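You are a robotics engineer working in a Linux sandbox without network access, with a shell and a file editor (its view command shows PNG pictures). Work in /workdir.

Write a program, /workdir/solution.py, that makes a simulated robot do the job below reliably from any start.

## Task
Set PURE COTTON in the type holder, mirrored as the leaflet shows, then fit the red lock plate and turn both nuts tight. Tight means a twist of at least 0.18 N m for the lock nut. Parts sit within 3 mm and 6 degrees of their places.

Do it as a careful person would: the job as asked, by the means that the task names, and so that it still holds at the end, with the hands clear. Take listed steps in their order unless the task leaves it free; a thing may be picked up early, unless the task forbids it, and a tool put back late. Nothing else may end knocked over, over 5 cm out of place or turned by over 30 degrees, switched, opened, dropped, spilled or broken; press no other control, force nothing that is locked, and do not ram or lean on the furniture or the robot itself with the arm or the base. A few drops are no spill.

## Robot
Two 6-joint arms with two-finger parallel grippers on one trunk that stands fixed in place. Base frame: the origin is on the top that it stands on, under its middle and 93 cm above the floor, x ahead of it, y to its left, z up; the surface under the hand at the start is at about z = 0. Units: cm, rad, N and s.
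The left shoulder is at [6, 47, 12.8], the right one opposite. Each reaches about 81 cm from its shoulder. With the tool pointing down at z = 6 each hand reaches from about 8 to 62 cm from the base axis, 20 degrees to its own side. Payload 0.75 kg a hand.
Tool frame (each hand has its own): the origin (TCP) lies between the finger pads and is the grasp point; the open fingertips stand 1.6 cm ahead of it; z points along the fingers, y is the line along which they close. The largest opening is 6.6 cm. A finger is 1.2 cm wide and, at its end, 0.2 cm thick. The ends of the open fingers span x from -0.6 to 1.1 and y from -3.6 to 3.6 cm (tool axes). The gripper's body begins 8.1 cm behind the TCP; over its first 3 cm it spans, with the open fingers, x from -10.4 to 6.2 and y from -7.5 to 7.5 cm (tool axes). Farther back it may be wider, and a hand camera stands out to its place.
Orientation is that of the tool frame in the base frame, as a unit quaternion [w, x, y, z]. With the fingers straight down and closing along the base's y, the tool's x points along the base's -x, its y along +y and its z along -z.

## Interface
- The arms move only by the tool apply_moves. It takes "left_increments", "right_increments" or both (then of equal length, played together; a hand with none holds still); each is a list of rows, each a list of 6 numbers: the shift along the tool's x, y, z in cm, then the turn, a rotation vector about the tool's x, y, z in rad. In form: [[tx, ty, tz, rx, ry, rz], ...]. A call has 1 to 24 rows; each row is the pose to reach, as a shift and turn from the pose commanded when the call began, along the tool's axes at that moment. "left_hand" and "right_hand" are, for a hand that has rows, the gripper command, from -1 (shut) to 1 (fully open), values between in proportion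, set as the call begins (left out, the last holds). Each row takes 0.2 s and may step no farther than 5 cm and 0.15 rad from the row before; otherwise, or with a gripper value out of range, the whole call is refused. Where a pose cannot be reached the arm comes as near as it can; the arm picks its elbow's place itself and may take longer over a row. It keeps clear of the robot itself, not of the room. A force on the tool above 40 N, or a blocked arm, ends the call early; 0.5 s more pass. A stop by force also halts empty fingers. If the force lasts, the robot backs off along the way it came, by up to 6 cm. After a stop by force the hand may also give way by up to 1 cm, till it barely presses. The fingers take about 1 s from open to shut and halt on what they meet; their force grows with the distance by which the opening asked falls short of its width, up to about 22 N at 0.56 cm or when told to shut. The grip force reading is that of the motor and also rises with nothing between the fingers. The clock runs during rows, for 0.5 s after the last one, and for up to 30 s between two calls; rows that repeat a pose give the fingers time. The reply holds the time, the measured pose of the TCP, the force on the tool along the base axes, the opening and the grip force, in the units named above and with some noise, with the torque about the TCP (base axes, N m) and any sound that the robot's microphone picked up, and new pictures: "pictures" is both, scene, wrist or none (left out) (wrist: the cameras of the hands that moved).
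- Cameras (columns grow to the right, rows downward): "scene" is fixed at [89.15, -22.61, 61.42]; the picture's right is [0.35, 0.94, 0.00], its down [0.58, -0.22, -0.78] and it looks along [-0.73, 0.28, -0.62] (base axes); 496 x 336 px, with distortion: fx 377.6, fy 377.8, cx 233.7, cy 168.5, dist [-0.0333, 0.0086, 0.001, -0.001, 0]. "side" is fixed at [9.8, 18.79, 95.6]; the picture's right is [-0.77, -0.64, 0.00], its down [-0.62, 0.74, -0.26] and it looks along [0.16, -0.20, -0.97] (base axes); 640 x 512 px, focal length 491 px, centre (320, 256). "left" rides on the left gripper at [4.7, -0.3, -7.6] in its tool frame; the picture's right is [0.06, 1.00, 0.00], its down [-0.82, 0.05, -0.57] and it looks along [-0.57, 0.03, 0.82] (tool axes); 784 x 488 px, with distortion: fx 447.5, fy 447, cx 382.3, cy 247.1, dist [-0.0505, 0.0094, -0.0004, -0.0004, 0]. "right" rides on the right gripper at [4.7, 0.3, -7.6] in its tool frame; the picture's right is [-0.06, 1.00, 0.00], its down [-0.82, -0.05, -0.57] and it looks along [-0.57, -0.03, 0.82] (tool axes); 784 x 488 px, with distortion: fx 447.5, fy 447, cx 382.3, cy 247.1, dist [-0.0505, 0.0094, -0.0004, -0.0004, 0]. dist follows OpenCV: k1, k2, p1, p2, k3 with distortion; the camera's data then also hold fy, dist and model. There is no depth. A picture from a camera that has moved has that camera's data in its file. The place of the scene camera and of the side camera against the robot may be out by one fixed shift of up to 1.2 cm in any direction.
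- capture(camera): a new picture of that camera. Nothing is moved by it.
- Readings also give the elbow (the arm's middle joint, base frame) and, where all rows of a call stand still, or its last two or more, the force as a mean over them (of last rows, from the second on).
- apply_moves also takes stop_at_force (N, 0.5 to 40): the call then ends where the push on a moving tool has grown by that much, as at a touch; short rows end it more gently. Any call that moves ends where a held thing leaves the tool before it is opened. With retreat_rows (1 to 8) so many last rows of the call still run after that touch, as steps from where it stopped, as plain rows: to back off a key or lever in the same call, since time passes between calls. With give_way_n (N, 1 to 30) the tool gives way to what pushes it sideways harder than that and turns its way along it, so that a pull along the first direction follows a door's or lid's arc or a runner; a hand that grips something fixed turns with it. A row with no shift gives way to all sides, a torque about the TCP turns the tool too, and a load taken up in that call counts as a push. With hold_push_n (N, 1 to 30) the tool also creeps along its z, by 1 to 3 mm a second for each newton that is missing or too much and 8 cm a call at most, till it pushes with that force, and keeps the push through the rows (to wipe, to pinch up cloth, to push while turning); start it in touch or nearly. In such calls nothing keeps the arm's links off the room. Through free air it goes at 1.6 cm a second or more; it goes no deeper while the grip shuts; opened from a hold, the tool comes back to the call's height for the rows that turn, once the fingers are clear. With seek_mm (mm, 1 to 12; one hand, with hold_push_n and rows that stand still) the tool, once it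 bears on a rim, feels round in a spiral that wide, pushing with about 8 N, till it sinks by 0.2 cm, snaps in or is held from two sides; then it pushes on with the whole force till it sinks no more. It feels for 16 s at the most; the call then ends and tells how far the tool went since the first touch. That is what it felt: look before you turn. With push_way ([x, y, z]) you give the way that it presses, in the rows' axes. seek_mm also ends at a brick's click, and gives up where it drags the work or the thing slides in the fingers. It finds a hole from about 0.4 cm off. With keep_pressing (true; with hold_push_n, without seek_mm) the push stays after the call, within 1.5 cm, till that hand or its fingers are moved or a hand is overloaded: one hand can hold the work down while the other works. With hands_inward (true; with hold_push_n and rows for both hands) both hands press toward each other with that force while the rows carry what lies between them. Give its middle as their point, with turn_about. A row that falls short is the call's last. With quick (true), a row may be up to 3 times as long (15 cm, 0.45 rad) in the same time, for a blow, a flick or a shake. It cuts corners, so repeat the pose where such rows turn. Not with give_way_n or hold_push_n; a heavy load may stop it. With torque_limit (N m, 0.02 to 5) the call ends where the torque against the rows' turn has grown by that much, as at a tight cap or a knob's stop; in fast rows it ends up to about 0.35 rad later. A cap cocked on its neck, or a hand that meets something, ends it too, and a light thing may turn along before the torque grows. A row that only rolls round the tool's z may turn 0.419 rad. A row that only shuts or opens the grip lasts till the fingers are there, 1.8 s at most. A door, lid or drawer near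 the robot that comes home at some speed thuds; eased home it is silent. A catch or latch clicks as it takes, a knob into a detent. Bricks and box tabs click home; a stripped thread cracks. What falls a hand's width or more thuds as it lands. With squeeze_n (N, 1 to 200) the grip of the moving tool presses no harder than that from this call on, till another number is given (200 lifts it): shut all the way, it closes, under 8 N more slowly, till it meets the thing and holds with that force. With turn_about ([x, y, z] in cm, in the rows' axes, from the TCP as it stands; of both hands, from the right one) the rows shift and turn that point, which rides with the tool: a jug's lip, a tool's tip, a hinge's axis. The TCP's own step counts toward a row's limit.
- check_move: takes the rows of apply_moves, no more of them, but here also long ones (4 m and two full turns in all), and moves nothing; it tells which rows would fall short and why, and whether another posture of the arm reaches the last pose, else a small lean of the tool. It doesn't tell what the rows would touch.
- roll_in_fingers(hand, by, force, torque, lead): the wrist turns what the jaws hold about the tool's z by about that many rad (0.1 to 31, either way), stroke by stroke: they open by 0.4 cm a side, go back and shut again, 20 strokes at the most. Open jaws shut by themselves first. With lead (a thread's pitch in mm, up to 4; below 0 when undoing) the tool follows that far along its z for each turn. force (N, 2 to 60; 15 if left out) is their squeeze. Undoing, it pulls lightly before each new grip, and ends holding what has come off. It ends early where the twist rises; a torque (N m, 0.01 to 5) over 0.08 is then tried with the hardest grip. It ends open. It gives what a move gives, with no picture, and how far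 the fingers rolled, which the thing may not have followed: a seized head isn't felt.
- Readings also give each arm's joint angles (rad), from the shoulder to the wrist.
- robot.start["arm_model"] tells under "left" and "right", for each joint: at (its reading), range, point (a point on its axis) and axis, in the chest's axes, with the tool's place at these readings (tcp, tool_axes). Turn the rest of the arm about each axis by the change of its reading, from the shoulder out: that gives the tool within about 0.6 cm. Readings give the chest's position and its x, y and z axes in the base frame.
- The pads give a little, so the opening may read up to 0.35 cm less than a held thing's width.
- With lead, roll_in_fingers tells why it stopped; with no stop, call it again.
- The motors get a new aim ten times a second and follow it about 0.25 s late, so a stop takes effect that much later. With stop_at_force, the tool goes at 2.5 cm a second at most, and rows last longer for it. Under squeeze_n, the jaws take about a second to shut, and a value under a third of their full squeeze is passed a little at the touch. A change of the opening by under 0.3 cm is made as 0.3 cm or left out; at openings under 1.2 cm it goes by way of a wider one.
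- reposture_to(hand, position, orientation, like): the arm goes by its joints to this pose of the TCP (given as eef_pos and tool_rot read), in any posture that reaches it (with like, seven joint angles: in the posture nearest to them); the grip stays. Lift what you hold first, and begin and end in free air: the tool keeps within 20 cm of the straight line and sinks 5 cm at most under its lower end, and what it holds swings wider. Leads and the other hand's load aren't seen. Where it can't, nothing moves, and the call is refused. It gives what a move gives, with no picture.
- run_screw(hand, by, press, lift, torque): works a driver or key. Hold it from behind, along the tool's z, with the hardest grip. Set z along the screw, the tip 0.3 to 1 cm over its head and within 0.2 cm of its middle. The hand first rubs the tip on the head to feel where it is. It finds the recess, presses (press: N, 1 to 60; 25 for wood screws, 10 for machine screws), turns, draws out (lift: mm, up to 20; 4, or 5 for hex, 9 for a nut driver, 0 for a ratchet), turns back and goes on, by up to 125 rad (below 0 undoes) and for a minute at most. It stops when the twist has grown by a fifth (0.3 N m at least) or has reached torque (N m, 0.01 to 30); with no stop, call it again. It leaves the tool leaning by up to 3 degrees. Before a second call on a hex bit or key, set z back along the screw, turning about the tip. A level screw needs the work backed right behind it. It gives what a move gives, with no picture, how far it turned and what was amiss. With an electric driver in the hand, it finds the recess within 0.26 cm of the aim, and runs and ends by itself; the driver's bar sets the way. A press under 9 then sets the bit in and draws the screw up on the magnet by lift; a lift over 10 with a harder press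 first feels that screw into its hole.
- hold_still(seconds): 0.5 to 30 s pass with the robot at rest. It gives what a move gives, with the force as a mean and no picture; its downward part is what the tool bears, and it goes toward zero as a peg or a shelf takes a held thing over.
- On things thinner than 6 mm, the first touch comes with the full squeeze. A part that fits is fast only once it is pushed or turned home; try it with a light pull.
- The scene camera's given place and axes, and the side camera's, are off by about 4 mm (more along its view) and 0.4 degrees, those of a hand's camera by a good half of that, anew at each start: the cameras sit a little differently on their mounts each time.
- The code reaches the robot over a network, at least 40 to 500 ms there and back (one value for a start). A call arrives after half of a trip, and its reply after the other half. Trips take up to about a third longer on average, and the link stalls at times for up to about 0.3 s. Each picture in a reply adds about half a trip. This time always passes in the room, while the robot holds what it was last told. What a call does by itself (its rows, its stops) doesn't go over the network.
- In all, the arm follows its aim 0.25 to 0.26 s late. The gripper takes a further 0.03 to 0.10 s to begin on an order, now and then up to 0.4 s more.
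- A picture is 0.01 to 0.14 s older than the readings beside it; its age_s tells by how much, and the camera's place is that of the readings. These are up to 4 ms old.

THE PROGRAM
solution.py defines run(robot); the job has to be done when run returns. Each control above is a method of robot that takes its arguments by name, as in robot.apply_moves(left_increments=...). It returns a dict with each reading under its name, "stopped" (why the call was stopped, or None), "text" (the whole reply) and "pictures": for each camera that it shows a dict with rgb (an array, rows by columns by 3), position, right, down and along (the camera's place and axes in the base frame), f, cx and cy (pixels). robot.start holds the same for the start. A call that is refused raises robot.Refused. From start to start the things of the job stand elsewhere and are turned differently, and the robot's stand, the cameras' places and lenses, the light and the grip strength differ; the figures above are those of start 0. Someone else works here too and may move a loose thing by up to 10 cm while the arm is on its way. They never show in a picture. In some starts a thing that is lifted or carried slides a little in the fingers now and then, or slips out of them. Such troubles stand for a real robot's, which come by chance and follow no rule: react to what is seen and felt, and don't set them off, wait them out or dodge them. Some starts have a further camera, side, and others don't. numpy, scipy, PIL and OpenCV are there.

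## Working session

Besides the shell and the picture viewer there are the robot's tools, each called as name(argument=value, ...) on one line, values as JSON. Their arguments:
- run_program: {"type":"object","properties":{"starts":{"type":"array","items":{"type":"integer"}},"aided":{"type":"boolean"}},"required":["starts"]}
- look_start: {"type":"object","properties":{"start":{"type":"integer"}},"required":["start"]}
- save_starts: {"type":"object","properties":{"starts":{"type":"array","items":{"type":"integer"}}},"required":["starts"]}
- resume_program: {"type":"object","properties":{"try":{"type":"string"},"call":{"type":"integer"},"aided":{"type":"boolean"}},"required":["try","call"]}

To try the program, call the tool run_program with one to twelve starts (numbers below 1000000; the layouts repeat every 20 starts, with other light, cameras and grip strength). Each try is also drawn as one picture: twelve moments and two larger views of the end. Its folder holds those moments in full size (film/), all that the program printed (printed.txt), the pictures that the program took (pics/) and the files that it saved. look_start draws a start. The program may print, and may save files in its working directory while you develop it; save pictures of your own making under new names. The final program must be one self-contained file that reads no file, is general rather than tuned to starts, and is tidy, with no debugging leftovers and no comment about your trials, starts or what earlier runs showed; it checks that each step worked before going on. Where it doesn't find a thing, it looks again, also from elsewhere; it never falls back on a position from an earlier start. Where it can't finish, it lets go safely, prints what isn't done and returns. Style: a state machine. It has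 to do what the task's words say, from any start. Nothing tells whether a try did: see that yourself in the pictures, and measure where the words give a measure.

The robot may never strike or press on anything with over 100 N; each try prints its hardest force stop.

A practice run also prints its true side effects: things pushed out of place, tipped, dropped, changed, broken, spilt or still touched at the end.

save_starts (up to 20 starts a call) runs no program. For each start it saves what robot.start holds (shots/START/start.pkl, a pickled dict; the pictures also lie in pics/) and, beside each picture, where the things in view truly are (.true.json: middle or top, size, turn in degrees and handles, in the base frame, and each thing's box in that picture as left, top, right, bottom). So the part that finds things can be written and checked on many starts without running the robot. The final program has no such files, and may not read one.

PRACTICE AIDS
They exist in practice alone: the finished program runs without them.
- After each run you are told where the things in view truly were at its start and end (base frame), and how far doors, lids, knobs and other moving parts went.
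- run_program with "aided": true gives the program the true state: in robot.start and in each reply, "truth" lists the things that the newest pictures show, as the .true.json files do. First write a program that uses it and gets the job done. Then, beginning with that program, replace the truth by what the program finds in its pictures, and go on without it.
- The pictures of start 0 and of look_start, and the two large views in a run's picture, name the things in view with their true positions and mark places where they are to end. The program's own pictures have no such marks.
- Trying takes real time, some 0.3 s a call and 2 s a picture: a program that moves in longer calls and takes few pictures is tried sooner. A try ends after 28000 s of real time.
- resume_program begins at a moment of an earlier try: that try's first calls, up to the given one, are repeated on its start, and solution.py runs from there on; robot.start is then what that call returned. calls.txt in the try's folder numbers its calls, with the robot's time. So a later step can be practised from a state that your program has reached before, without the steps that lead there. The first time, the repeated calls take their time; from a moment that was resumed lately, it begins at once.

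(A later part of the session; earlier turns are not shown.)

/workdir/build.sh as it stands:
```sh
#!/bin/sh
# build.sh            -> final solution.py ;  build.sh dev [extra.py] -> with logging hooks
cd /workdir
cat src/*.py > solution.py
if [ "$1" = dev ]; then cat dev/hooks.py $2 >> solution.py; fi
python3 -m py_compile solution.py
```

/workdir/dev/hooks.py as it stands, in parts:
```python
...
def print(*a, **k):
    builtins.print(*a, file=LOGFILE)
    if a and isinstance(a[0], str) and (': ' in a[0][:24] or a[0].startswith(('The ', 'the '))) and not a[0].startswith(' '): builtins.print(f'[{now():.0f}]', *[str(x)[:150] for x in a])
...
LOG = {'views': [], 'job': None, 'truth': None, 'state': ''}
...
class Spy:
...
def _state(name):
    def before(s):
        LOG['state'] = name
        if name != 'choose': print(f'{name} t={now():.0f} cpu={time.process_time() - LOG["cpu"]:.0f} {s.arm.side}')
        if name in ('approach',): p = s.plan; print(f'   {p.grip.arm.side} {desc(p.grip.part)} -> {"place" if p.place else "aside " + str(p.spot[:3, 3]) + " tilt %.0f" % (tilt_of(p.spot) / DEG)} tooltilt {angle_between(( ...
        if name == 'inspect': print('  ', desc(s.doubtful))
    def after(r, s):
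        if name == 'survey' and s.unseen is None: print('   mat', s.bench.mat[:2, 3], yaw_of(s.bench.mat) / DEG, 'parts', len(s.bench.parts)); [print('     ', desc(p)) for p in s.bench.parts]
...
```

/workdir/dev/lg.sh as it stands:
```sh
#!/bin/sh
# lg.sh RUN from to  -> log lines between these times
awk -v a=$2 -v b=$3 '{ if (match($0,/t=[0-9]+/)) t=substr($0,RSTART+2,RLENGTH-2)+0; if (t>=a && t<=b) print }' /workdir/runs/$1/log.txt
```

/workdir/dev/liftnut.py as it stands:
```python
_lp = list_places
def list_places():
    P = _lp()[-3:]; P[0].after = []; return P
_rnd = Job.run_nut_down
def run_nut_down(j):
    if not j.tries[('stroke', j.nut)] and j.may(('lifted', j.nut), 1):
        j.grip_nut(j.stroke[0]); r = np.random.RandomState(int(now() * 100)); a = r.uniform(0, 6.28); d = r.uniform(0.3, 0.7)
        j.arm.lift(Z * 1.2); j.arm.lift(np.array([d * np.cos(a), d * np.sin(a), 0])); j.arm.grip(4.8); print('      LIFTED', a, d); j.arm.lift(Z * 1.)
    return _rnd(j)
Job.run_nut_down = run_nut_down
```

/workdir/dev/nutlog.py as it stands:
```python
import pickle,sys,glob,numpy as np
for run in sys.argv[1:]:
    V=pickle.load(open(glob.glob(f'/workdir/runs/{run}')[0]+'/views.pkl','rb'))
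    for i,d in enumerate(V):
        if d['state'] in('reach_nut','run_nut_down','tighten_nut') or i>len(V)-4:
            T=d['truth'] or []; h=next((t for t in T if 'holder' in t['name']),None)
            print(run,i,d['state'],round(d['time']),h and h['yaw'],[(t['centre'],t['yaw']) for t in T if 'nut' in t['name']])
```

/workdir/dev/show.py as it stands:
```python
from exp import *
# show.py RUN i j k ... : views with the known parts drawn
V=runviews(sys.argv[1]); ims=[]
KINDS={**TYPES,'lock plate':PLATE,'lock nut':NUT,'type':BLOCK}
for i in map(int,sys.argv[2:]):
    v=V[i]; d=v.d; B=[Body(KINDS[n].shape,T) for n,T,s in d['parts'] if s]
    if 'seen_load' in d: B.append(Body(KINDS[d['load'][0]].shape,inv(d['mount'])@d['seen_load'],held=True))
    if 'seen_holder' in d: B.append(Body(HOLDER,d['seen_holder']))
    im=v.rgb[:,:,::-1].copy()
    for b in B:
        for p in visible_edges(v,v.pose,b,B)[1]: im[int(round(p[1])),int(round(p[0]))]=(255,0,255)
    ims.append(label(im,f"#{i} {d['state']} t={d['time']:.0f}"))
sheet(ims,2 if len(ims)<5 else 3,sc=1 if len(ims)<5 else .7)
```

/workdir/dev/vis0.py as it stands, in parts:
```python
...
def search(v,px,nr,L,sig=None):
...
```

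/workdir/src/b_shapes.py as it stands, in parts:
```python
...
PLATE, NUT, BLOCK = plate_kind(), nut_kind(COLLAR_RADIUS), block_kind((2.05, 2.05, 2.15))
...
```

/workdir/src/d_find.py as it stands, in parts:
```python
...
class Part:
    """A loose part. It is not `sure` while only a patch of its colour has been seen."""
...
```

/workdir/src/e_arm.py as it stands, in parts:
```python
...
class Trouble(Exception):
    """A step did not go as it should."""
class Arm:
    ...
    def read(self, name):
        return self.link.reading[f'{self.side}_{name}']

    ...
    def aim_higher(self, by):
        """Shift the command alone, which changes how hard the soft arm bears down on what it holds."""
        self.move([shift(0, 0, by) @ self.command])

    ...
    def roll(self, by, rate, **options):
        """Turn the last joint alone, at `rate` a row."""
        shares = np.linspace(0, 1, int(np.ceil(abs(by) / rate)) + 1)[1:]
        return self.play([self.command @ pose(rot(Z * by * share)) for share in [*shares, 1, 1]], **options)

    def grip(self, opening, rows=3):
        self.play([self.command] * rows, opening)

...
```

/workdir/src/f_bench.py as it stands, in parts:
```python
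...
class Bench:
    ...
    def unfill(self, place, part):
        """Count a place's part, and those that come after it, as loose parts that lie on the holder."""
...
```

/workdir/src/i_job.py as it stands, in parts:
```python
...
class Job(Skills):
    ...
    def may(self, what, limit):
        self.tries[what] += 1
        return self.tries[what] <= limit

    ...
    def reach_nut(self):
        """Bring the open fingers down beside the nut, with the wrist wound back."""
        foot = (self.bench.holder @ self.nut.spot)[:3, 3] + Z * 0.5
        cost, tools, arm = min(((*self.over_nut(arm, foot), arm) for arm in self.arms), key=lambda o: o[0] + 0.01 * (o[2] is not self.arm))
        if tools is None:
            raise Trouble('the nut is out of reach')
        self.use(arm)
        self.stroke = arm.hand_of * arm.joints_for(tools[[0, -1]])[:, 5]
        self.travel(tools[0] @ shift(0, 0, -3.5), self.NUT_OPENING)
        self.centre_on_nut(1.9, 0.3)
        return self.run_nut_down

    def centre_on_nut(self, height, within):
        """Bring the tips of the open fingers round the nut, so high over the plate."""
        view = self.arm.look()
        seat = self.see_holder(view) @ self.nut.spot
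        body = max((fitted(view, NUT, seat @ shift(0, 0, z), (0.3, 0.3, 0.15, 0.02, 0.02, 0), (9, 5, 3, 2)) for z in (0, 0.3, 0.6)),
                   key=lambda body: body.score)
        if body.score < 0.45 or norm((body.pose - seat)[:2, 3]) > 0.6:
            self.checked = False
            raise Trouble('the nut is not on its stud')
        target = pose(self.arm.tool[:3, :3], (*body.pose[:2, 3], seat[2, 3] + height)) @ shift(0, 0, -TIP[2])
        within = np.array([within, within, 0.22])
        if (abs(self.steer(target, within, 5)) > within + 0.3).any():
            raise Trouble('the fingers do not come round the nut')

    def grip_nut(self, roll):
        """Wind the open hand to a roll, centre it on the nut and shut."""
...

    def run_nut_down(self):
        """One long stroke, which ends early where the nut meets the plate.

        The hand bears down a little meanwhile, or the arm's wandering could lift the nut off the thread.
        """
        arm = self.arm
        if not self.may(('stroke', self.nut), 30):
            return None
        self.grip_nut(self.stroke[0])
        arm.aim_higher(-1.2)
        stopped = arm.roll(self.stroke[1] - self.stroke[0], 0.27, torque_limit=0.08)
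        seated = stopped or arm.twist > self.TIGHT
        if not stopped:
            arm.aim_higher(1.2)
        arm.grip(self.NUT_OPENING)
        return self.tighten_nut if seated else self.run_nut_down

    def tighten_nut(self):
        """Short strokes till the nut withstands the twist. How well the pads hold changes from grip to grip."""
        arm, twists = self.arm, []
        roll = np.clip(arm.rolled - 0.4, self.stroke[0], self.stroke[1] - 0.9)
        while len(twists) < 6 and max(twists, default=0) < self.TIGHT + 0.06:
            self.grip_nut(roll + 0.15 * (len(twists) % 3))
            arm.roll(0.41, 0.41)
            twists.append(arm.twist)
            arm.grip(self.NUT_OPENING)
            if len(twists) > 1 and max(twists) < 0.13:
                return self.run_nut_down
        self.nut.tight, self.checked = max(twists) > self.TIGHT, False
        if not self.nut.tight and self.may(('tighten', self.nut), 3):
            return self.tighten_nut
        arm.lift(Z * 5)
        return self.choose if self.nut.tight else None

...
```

```bash
cd /workdir/dev; python3 show.py 032_start163 34 35 37 38; python3 nutlog.py 032_start151 | cut -c14- | tail -62; for r in ../runs/031_*; do echo $r $(grep -c "roll [45]\..*stopped" $r/log.txt) $(grep "roll 0.41" $r/log.txt | awk '{printf "%s ", $8}'); done
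```

```text
55 tighten_nut 324 -77.0 [([23.3, -13.6, 1.8], 164.0), ([26.0, -8.4, 4.1], 111.0)]
56 tighten_nut 332 -77.0 [([23.3, -13.6, 1.8], 164.0), ([26.0, -8.4, 4.1], 88.0)]
57 run_nut_down 339 -77.0 [([23.3, -13.6, 1.8], 164.0), ([26.0, -8.4, 4.1], 67.0)]
58 tighten_nut 350 -77.0 [([23.3, -13.5, 1.8], 164.0), ([26.1, -8.2, 4.1], -101.0)]
59 tighten_nut 359 -77.0 [([23.3, -13.5, 1.8], 164.0), ([26.1, -8.2, 4.1], -124.0)]
60 run_nut_down 367 -77.0 [([23.3, -13.5, 1.8], 164.0), ([26.1, -8.2, 4.1], -143.0)]
61 tighten_nut 379 -77.0 [([23.3, -13.5, 1.8], 164.0), ([26.2, -7.9, 4.0], 25.0)]
62 tighten_nut 388 -77.0 [([23.3, -13.5, 1.8], 164.0), ([26.2, -7.9, 4.0], 0.0)]
63 run_nut_down 397 -77.0 [([23.3, -13.5, 1.8], 164.0), ([26.2, -7.9, 4.0], -18.0)]
64 run_nut_down 416 -77.0 [([23.3, -13.5, 1.8], 164.0), ([26.1, -8.2, 3.9], 52.0)]
65 tighten_nut 428 -77.0 [([23.3, -13.5, 1.8], 164.0), ([26.2, -8.0, 3.9], -138.0)]
66 tighten_nut 436 -77.0 [([23.3, -13.5, 1.8], 164.0), ([26.2, -8.0, 3.9], -163.0)]
67 run_nut_down 444 -77.0 [([23.3, -13.5, 1.8], 164.0), ([26.2, -8.0, 3.9], 177.0)]
68 run_nut_down 463 -78.0 [([23.3, -13.5, 1.8], 164.0), ([26.0, -8.2, 3.8], -127.0)]
69 tighten_nut 473 -78.0 [([23.3, -13.5, 1.8], 164.0), ([26.1, -8.2, 3.8], 148.0)]
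70 tighten_nut 481 -78.0 [([23.3, -13.5, 1.8], 164.0), ([26.0, -8.2, 3.8], 124.0)]
71 run_nut_down 490 -78.0 [([23.3, -13.5, 1.8], 164.0), ([26.0, -8.2, 3.7], 102.0)]
72 tighten_nut 505 -78.0 [([23.3, -13.5, 1.8], 164.0), ([26.1, -8.1, 3.7], -91.0)]
73 tighten_nut 512 -78.0 [([23.3, -13.5, 1.8], 164.0), ([26.1, -8.1, 3.7], -116.0)]
74 run_nut_down 524 -78.0 [([23.3, -13.5, 1.8], 164.0), ([26.1, -8.1, 3.7], -135.0)]
75 tighten_nut 536 -78.0 [([23.3, -13.5, 1.8], 164.0), ([26.1, -8.1, 3.6], 99.0)]
76 tighten_nut 542 -78.0 [([23.3, -13.5, 1.8], 164.0), ([26.2, -7.8, 3.6], 99.0)]
77 tighten_nut 550 -78.0 [([23.3, -13.5, 1.8], 164.0), ([26.1, -7.8, 3.6], 98.0)]
78 tighten_nut 560 -78.0 [([23.3, -13.5, 1.8], 164.0), ([26.2, -7.7, 3.6], 98.0)]
79 tighten_nut 566 -78.0 [([23.3, -13.5, 1.8], 164.0), ([26.2, -7.5, 3.6], 98.0)]
80 tighten_nut 575 -78.0 [([23.3, -13.5, 1.8], 164.0), ([26.2, -7.5, 3.6], 98.0)]
94 reach_nut 668 -78.0 [([31.7, -6.2, 4.2], 30.0), ([26.3, -7.4, 3.6], 97.0)]
95 reach_nut 672 -78.0 [([31.7, -6.2, 4.2], 30.0), ([26.3, -7.4, 3.6], 97.0)]
96 run_nut_down 684 -79.0 [([32.0, -4.8, 4.2], -3.0), ([26.2, -7.4, 3.6], 97.0)]
113 reach_nut 814 -78.0 [([31.7, -6.3, 4.2], -9.0), ([26.2, -7.4, 3.6], 97.0)]
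114 run_nut_down 818 -78.0 [([31.7, -6.3, 4.2], -9.0), ([26.2, -7.4, 3.6], 97.0)]
115 run_nut_down 840 -79.0 [([31.5, -6.5, 4.2], 48.0), ([26.0, -7.5, 3.6], 96.0)]
116 run_nut_down 861 -80.0 [([31.4, -6.6, 4.1], 108.0), ([25.9, -7.6, 3.6], 95.0)]
117 tighten_nut 870 -79.0 [([31.5, -6.5, 4.1], 52.0), ([26.0, -7.5, 3.6], 96.0)]
118 tighten_nut 880 -80.0 [([31.5, -6.5, 4.1], 28.0), ([26.0, -7.5, 3.6], 96.0)]
119 run_nut_down 886 -80.0 [([31.5, -6.5, 4.1], 7.0), ([26.0, -7.5, 3.6], 96.0)]
120 run_nut_down 902 -81.0 [([31.2, -6.8, 4.0], 77.0), ([25.7, -7.7, 3.6], 94.0)]
121 tighten_nut 912 -81.0 [([31.3, -6.7, 4.0], 8.0), ([25.8, -7.7, 3.6], 95.0)]
122 tighten_nut 922 -81.0 [([31.3, -6.7, 4.0], -15.0), ([25.8, -7.6, 3.6], 95.0)]
123 run_nut_down 929 -81.0 [([31.3, -6.7, 3.9], -37.0), ([25.8, -7.7, 3.6], 95.0)]
124 run_nut_down 946 -81.0 [([31.1, -6.9, 3.9], 19.0), ([25.6, -7.8, 3.6], 94.0)]
125 tighten_nut 957 -81.0 [([31.2, -6.9, 3.8], -50.0), ([25.7, -7.7, 3.6], 94.0)]
126 tighten_nut 966 -81.0 [([31.1, -6.9, 3.8], -73.0), ([25.6, -7.7, 3.6], 94.0)]
127 run_nut_down 975 -81.0 [([31.1, -6.9, 3.8], -95.0), ([25.6, -7.7, 3.6], 94.0)]
128 tighten_nut 988 -81.0 [([31.3, -6.7, 3.8], 37.0), ([25.8, -7.6, 3.6], 95.0)]
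129 tighten_nut 997 -81.0 [([31.3, -6.7, 3.8], 14.0), ([25.8, -7.6, 3.6], 95.0)]
130 run_nut_down 1006 -81.0 [([31.3, -6.7, 3.8], -9.0), ([25.8, -7.6, 3.6], 95.0)]
131 run_nut_down 1023 -82.0 [([31.1, -6.9, 3.7], 49.0), ([25.5, -7.7, 3.6], 94.0)]
132 tighten_nut 1034 -80.0 [([31.3, -6.3, 3.6], -27.0), ([25.8, -7.3, 3.6], 95.0)]
133 tighten_nut 1042 -80.0 [([31.3, -6.3, 3.6], -30.0), ([25.8, -7.2, 3.6], 95.0)]
134 tighten_nut 1053 -80.0 [([31.4, -6.1, 3.6], -30.0), ([25.9, -7.1, 3.6], 95.0)]
135 tighten_nut 1061 -80.0 [([31.4, -6.1, 3.6], -30.0), ([25.9, -7.1, 3.6], 95.0)]
136 tighten_nut 1067 -80.0 [([31.4, -6.0, 3.6], -30.0), ([25.9, -7.0, 3.6], 95.0)]
137 tighten_nut 1075 -80.0 [([31.4, -6.0, 3.6], -30.0), ([25.9, -7.0, 3.6], 95.0)]
138 tighten_nut 1082 -80.0 [([31.4, -6.0, 3.6], -30.0), ([25.9, -7.0, 3.6], 95.0)]
139 tighten_nut 1088 -80.0 [([31.4, -6.0, 3.6], -30.0), ([25.9, -7.0, 3.6], 95.0)]
140 tighten_nut 1095 -80.0 [([31.5, -6.0, 3.6], -30.0), ([26.0, -7.0, 3.6], 96.0)]
141 tighten_nut 1104 -79.0 [([31.7, -5.7, 3.6], -29.0), ([26.2, -6.8, 3.6], 96.0)]
142 tighten_nut 1114 -79.0 [([31.7, -5.7, 3.6], -29.0), ([26.2, -6.8, 3.6], 97.0)]
143 tighten_nut 1120 -78.0 [([31.8, -5.6, 3.6], -29.0), ([26.3, -6.7, 3.6], 97.0)]
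144 check_holder 1132 -78.0 [([31.9, -5.4, 3.6], -29.0), ([26.4, -6.6, 3.6], 97.0)]
145 check_holder 1135 -78.0 [([31.9, -5.4, 3.6], -29.0), ([26.4, -6.6, 3.6], 97.0)]
../runs/031_start160 2 0.17 0.31 0.22 0.28 0.19 0.13 0.34
../runs/031_start161 2 0.10 0.37 0.27 0.43
../runs/031_start162 2 0.35 0.30
../runs/031_start163 1 0.31
../runs/031_start164 2 0.25 0.32 0.33
../runs/031_start165 2 0.32 0.22 0.29 0.14 0.30 0.40
../runs/031_start166 2 0.17 0.25 0.14 0.11 0.22 0.20 0.19 0.30
../runs/031_start167 2 0.30 0.23 0.37
../runs/031_start168 2 0.22 0.37 0.28 0.40
../runs/031_start179 2 0.17 0.28 0.17 0.23 0.33 0.25 0.22 0.19 0.29 0.25 0.23
```

View /workdir/view/a.png

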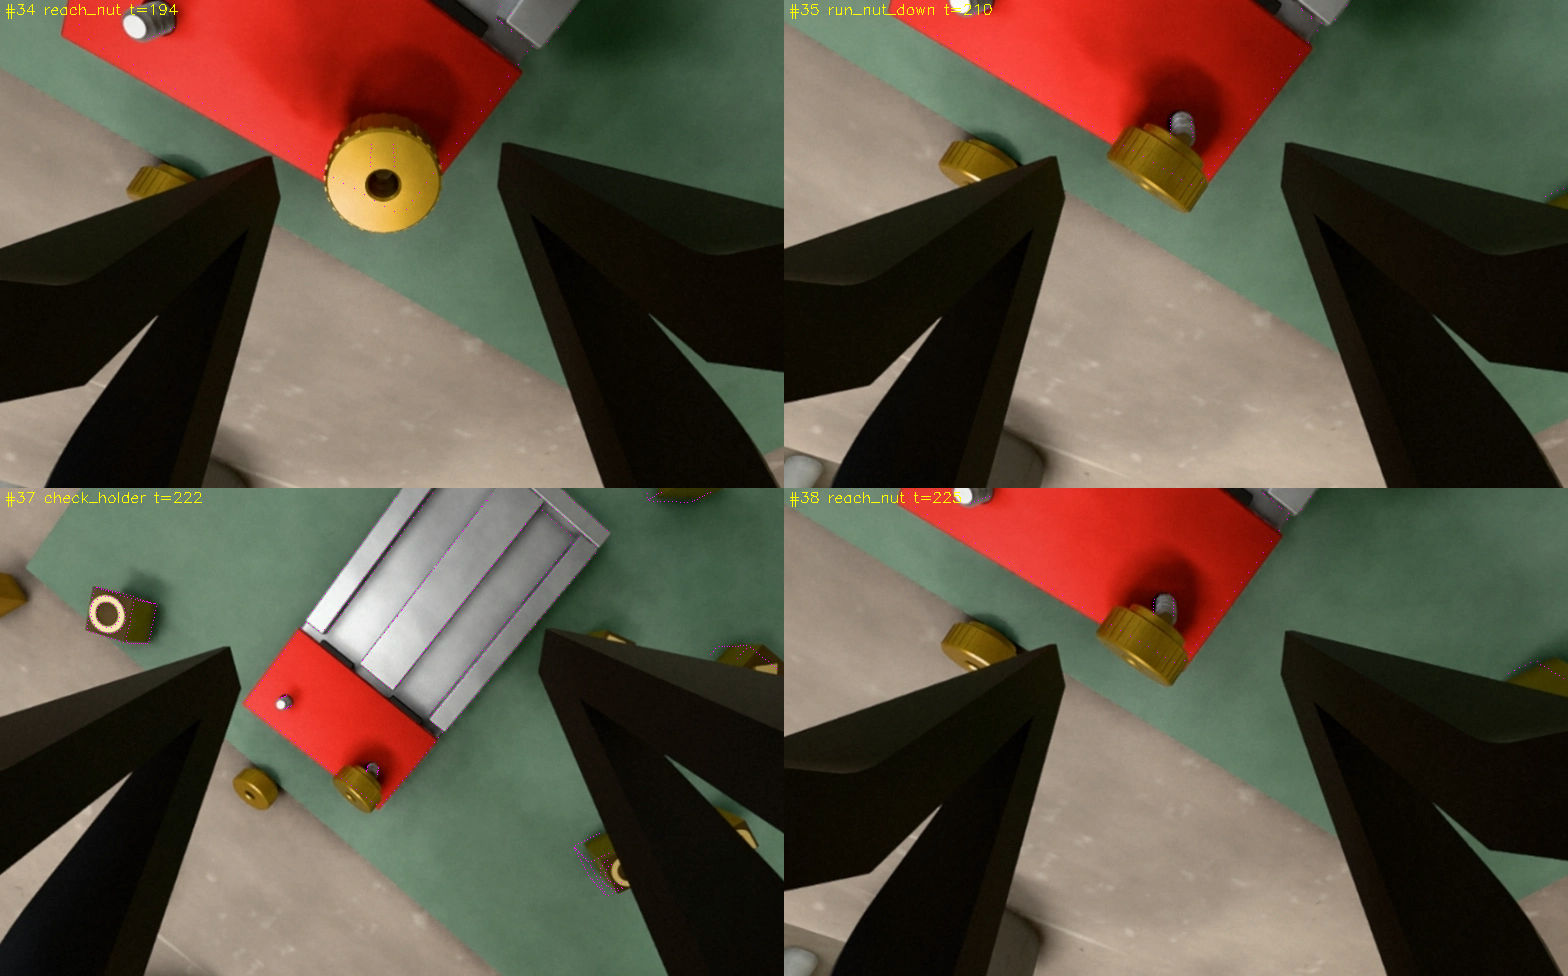

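```bash
cd /workdir; python3 - <<'E'
def sub(f,a,b):
    s=open(f).read(); assert s.count(a)==1,(f,a,s.count(a)); open(f,'w').write(s.replace(a,b))
s=open('src/i_job.py').read()
a=s.index('    def run_nut_down(self):'); b=s.index('    def tighten_nut(self):')
s=s[:a]+'''    def start_thread(self):
        """The first stroke bears down a little, or the arm's wandering could lift the nut off its stud."""
        return self.run_nut_down(press=1.1)

    def run_nut_down(self, press=0.):
        """One long stroke, which ends early where the nut meets the plate."""
        arm = self.arm
        if not self.may(('stroke', self.nut), 30):
            return None
        self.grip_nut(self.stroke[0])
        if press:
            arm.aim_higher(-press)
        stopped = arm.roll(self.stroke[1] - self.stroke[0], 0.27, torque_limit=0.08)
        seated = stopped or arm.twist > self.TIGHT
        if press and not stopped:
            arm.aim_higher(press)
        arm.grip(self.NUT_OPENING)
        return self.tighten_nut if seated else self.run_nut_down

'''+s[b:]
open('src/i_job.py','w').write(s)
sub('src/i_job.py','''        self.centre_on_nut(1.9, 0.3)
        return self.run_nut_down
''','''        self.centre_on_nut(1.9, 0.3)
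        return self.start_thread
''')
sub('src/i_job.py','''            self.checked = False
            raise Trouble('the nut is not on its stud')
''','''            self.checked = False
            if not self.may(('miss', self.nut), 1):
                self.bench.unfill(self.nut, Part(NUT, body.pose, sure=False))
            raise Trouble('the nut is not on its stud')
''')
sub('dev/liftnut.py','def run_nut_down(j):','def run_nut_down(j, **k):')
sub('dev/liftnut.py','return _rnd(j)','return _rnd(j, **k)')
sub('dev/hooks.py','    def before(s):\n        LOG','    def before(s, **k):\n        LOG')
sub('dev/hooks.py','    def after(r, s):','    def after(r, s, **k):')
E
./build.sh dev dev/liftnut.py; rm -rf runs/*/pics
```

```text
(no output)
```

run_program(starts=[163,153,154], aided=true)

```text
start 163: the program ran to its end; ended at 1133 s after 477 calls; force stops 0; side effects: none; picture: runs/033_start163/film.png
truly, at the start (base frame, cm): type holder middle [32.8, 5.9, 2.7], turned -176.0 degrees; diamond type middle [42.1, -8.1, 2.3], turned -175.0 degrees; letter e type middle [37.8, -2.1, 2.3], turned 109.0 degrees; letter r type middle [46.7, 1.0, 2.3], turned -140.0 degrees; letter u type middle [50.7, -15.7, 2.3], turned 120.0 degrees; letter p type middle [35.5, -13.7, 2.3], turned -105.0 degrees; diamond type middle [43.9, -18.7, 2.3], turned -26.0 degrees; letter n type middle [28.8, -22.3, 2.3], turned -68.0 degrees; letter o type middle [22.9, 17.5, 2.3], turned 115.0 degrees; letter t type middle [18.5, -20.8, 0.8], turned -177.0 degrees; letter t type middle [18.4, 24.3, 1.1], turned -111.0 degrees; letter o type middle [51.3, 4.1, 2.3], turned -103.0 degrees; letter c type middle [30.8, -10.8, 2.3], turned 162.0 degrees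; lock plate middle [50.4, 11.6, 1.6], turned -99.0 degrees; lock nut middle [48.0, -9.7, 1.8], turned 46.0 degrees; lock nut middle [20.1, 6.6, 1.1], turned -137.0 degrees
truly, at the end (base frame, cm): type holder middle [32.6, 5.4, 2.7], turned -174.0 degrees; diamond type middle [42.1, -8.1, 2.3], turned -175.0 degrees; letter e type middle [37.8, -2.1, 2.3], turned 109.0 degrees; letter r type middle [46.7, 1.0, 2.3], turned -140.0 degrees; letter u type middle [50.7, -15.7, 2.3], turned 120.0 degrees; letter p type middle [35.5, -13.7, 2.3], turned -105.0 degrees; diamond type middle [43.9, -18.7, 2.3], turned -26.0 degrees; letter n type middle [28.8, -22.3, 2.3], turned -68.0 degrees; letter o type middle [22.9, 17.5, 2.3], turned 115.0 degrees; letter t type middle [18.5, -20.8, 0.8], turned -177.0 degrees; letter t type middle [18.4, 24.3, 1.1], turned -111.0 degrees; letter o type middle [51.3, 4.1, 2.3], turned -103.0 degrees; letter c type middle [30.8, -10.8, 2.3], turned 162.0 degrees; lock plate middle [26.5, 4.9, 2.5], turned -174.0 degrees; lock nut middle [25.7, 1.9, 3.6], turned 122.0 degrees; lock nut middle [25.2, 7.5, 3.6], turned -122.0 degrees
[223] start_thread: the nut is not on its stud
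[239] the lock nut does not sit in its place
[392] start_thread: the nut is not on its stud
[409] the lock nut does not sit in its place
[438] pick: the lock nut slipped out of the left hand
[1133] The type is set, the plate is fitted and both nuts are tight.

start 153: the program ran to its end; ended at 867 s after 407 calls; force stops 0; side effects: none; picture: runs/033_start153/film.png
truly, at the start (base frame, cm): type holder middle [25.7, -2.6, 2.7], turned -32.0 degrees; diamond type middle [17.9, 11.5, 2.3], turned 39.0 degrees; letter e type middle [22.3, -15.6, 2.3], turned 88.0 degrees; letter r type middle [20.5, -22.5, 2.3], turned -12.0 degrees; letter u type middle [31.9, -15.6, 2.3], turned 151.0 degrees; letter p type middle [43.4, -3.7, 2.3], turned -55.0 degrees; diamond type middle [31.6, -29.8, 1.1], turned 13.0 degrees; letter n type middle [48.6, -10.4, 2.3], turned -150.0 degrees; letter o type middle [48.3, 11.1, 2.3], turned -2.0 degrees; letter t type middle [19.6, -26.5, 2.3], turned 159.0 degrees; letter t type middle [27.0, 18.1, 2.3], turned -154.0 degrees; letter o type middle [43.9, -24.9, 2.3], turned -114.0 degrees; letter c type middle [37.2, 10.5, 2.3], turned 103.0 degrees; lock plate middle [42.0, 2.5, 1.6], turned -90.0 degrees; lock nut middle [45.6, -20.0, 1.8], turned 175.0 degrees; lock nut middle [41.6, 11.9, 1.8], turned 146.0 degrees
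truly, at the end (base frame, cm): type holder middle [25.4, -2.9, 2.7], turned -35.0 degrees; diamond type middle [17.9, 11.5, 2.3], turned 39.0 degrees; letter e type middle [22.3, -15.6, 2.3], turned 88.0 degrees; letter r type middle [20.5, -22.5, 2.3], turned -12.0 degrees; letter u type middle [31.9, -15.6, 2.3], turned 151.0 degrees; letter p type middle [43.4, -3.7, 2.3], turned -55.0 degrees; diamond type middle [31.6, -29.8, 1.1], turned 13.0 degrees; letter n type middle [48.6, -10.4, 2.3], turned -150.0 degrees; letter o type middle [48.3, 11.1, 2.3], turned -2.0 degrees; letter t type middle [19.6, -26.5, 2.3], turned 159.0 degrees; letter t type middle [27.0, 18.1, 2.3], turned -154.0 degrees; letter o type middle [43.9, -24.9, 2.3], turned -114.0 degrees; letter c type middle [37.2, 10.5, 2.3], turned 103.0 degrees; lock plate middle [30.4, -6.5, 2.5], turned -35.0 degrees; lock nut middle [33.0, -4.7, 3.6], turned 50.0 degrees; lock nut middle [29.8, -9.3, 3.6], turned 73.0 degrees
[191] start_thread: the nut is not on its stud
[206] the lock nut does not sit in its place
[284] start_thread: the nut is not on its stud
[299] the lock nut does not sit in its place
[867] The type is set, the plate is fitted and both nuts are tight.

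start 154: the program ran to its end; ended at 911 s after 454 calls; force stops 0; side effects: none; picture: runs/033_start154/film.png
truly, at the start (base frame, cm): type holder middle [27.4, -3.7, 2.7], turned -26.0 degrees; diamond type middle [18.6, 21.0, 1.0], turned 156.0 degrees; letter e type middle [46.0, -18.2, 2.3], turned -28.0 degrees; letter r type middle [30.5, 25.7, 0.9], turned 62.0 degrees; letter u type middle [28.6, 10.6, 2.3], turned 99.0 degrees; letter p type middle [51.7, -1.0, 2.3], turned 76.0 degrees; diamond type middle [46.3, -13.8, 2.3], turned 90.0 degrees; letter n type middle [40.9, -24.8, 1.0], turned 71.0 degrees; letter o type middle [47.8, 13.0, 2.3], turned 28.0 degrees; letter t type middle [42.6, -7.3, 2.3], turned 52.0 degrees; letter t type middle [50.1, 16.9, 2.3], turned -13.0 degrees; letter o type middle [42.7, 1.1, 2.3], turned 71.0 degrees; letter c type middle [36.0, 21.3, 2.3], turned 177.0 degrees; lock plate middle [21.2, 10.3, 1.6], turned 2.0 degrees; lock nut middle [38.2, 11.3, 1.8], turned -55.0 degrees; lock nut middle [52.7, 9.2, 1.8], turned -176.0 degrees
truly, at the end (base frame, cm): type holder middle [27.3, -3.8, 2.7], turned -29.0 degrees; diamond type middle [18.6, 21.0, 1.0], turned 156.0 degrees; letter e type middle [46.0, -18.2, 2.3], turned -28.0 degrees; letter r type middle [30.5, 25.7, 0.9], turned 62.0 degrees; letter u type middle [28.6, 10.6, 2.3], turned 99.0 degrees; letter p type middle [51.7, -1.0, 2.3], turned 76.0 degrees; diamond type middle [46.3, -13.8, 2.3], turned 90.0 degrees; letter n type middle [40.9, -24.8, 1.0], turned 71.0 degrees; letter o type middle [47.8, 13.0, 2.3], turned 28.0 degrees; letter t type middle [42.6, -7.3, 2.3], turned 52.0 degrees; letter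 t type middle [50.1, 16.9, 2.3], turned -13.0 degrees; letter o type middle [42.7, 1.1, 2.3], turned 71.0 degrees; letter c type middle [36.0, 21.3, 2.3], turned 177.0 degrees; lock plate middle [32.7, -6.8, 2.5], turned -28.0 degrees; lock nut middle [35.0, -4.8, 3.6], turned -77.0 degrees; lock nut middle [32.3, -9.7, 3.6], turned -126.0 degrees
[206] start_thread: the nut is not on its stud
[222] the lock nut does not sit in its place
[632] start_thread: the nut is not on its stud
[645] the lock nut does not sit in its place
[911] The type is set, the plate is fitted and both nuts are tight.
```

```bash
cd /workdir; for r in runs/033_*; do echo $r $(grep -c "roll [45]\..*stopped" $r/log.txt) $(grep "roll 0.41" $r/log.txt | awk '{printf "%s ", $8}'); done; grep "^[a-z_]* t=" runs/033_start163/log.txt | cut -d' ' -f1,2 | tr '\n' ';'; echo; bash dev/lg.sh 033_start163 405 445 | cut -c1-150
```

```text
runs/033_start153 2 0.31 0.28 0.17 0.11 0.31
runs/033_start154 2 0.27 0.17 0.23 0.30 0.26 0.21 0.32
runs/033_start163 3 0.30 0.25 0.09 0.33 0.00 0.04 0.32
find_holder t=4;calibrate t=11;begin_survey t=34;survey t=34;calibrate t=68;survey t=91;check_holder t=98;approach t=106;go_down t=111;pick t=120;set_part t=124;release t=143;approach t=150;go_down t=160;pick t=168;set_part t=172;release t=191;reach_nut t=198;run_nut_down t=222;recover t=223;check_holder t=230;inspect t=239;approach t=287;go_down t=300;pick t=310;put_aside t=314;approach t=330;go_down t=336;pick t=344;set_part t=348;release t=362;reach_nut t=369;run_nut_down t=390;recover t=392;check_holder t=398;inspect t=409;approach t=418;go_down t=426;pick t=433;recover t=438;begin_survey t=441;check_holder t=441;survey t=447;survey t=484;inspect t=499;approach t=523;go_down t=532;pick t=540;put_aside t=545;approach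 t=558;go_down t=563;pick t=570;set_part t=574;release t=591;reach_nut t=603;run_nut_down t=618;run_nut_down t=643;run_nut_down t=663;run_nut_down t=684;run_nut_down t=702;run_nut_down t=723;run_nut_down t=742;run_nut_down t=760;tighten_nut t=772;inspect t=806;approach t=853;go_down t=867;pick t=877;put_aside t=881;inspect t=896;approach t=904;go_down t=908;pick t=917;set_part t=922;release t=936;reach_nut t=948;run_nut_down t=955;tighten_nut t=972;run_nut_down t=994;run_nut_down t=1009;run_nut_down t=1026;run_nut_down t=1042;run_nut_down t=1060;run_nut_down t=1077;run_nut_down t=1092;tighten_nut t=1106;check_holder t=1119;finish t=1126;
   look #57 left t=409
      holder 0.77 off [-0.17 -0.09  0.04 -0.04  0.31  0.18] at [32.6   5.85] -176.5 true [32.8, 6.0] -177.0
      place lock nut 0.35 n91 off [-0.02  0.02 -0.17  0.02 -0.05  0.  ]
the lock nut does not sit in its place
inspect t=409 cpu=50 left
   ?lock nut@[25.29  8.21  3.5 ]y-27t0
   look #58 left t=413
   look #59 left t=418
      identify 0.75 lock nut@[24.7   7.33  4.42]y164t63
approach t=418 cpu=55 left
   left lock nut@[24.7   7.33  4.42]y164t63 -> aside [27.25 -2.75  1.12] tilt 0 tooltilt 21 open 4.5 cost 4.1
   look #60 left t=426
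      searched 0.80 n90 moved [ 0.03 -0.11  0.11  2.68 -0.88 -0.  ]
      confirm lock nut@[24.6   7.33  4.57]y165t60
go_down t=426 cpu=56 left
         nudge miss [0.04 0.18 0.02]  F [ 0.  0. -0.] t=429
         nudge miss [-0.   -0.08 -0.06]  F [ 1. -3. -1.] t=431
        steer [-0.   -0.08 -0.06]
         nudge miss [-0.05  0.06  0.03]  F [-0.  6. -0.] t=433
        steer [-0.05  0.06  0.03]
pick t=433 cpu=56 left
         shut gap 2.37 gf 22.1
      reply: ['stopped in row 6 (left hand): the held thing left the tool; the commanded pose is now the measured one']
pick: the lock nut slipped out of the left hand
recover t=438 cpu=56 left
begin_survey t=441 cpu=56 left
check_holder t=441 cpu=56 left
   look #61 left t=444
      holder 0.87 off [ 0.17  0.07  0.1  -0.26 -0.29  0.1 ] at [32.44  5.77] -176.4 true [32.8, 6.0] -177.0
```

```bash
cd /workdir; ./build.sh dev; rm -rf runs/*/pics runs/028* runs/029*; cat > dev/judge.py <<'E'
import re,sys,glob,pickle,numpy as np
# judge.py RUNPREFIX : hitches and last verify lines
for r in sorted(glob.glob('/workdir/runs/'+sys.argv[1]+'*')):
    try: L=open(r+'/log.txt').read().split('\n')
    except OSError: continue
    tw=[l.split()[7] for l in L if 'roll 0.41' in l]
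    print(r.split('/')[-1],'stops',sum(bool(re.search(r'roll [345]\..*stopped',l)) for l in L),'twists',' '.join(tw))
    print('    ',{k:sum(l.startswith(k+' t=') for l in L) for k in('pick','put_aside','inspect','begin_survey','push','recover')},[l for l in L if 'reply' in l][:4])
E
```

```text
(no output)
```

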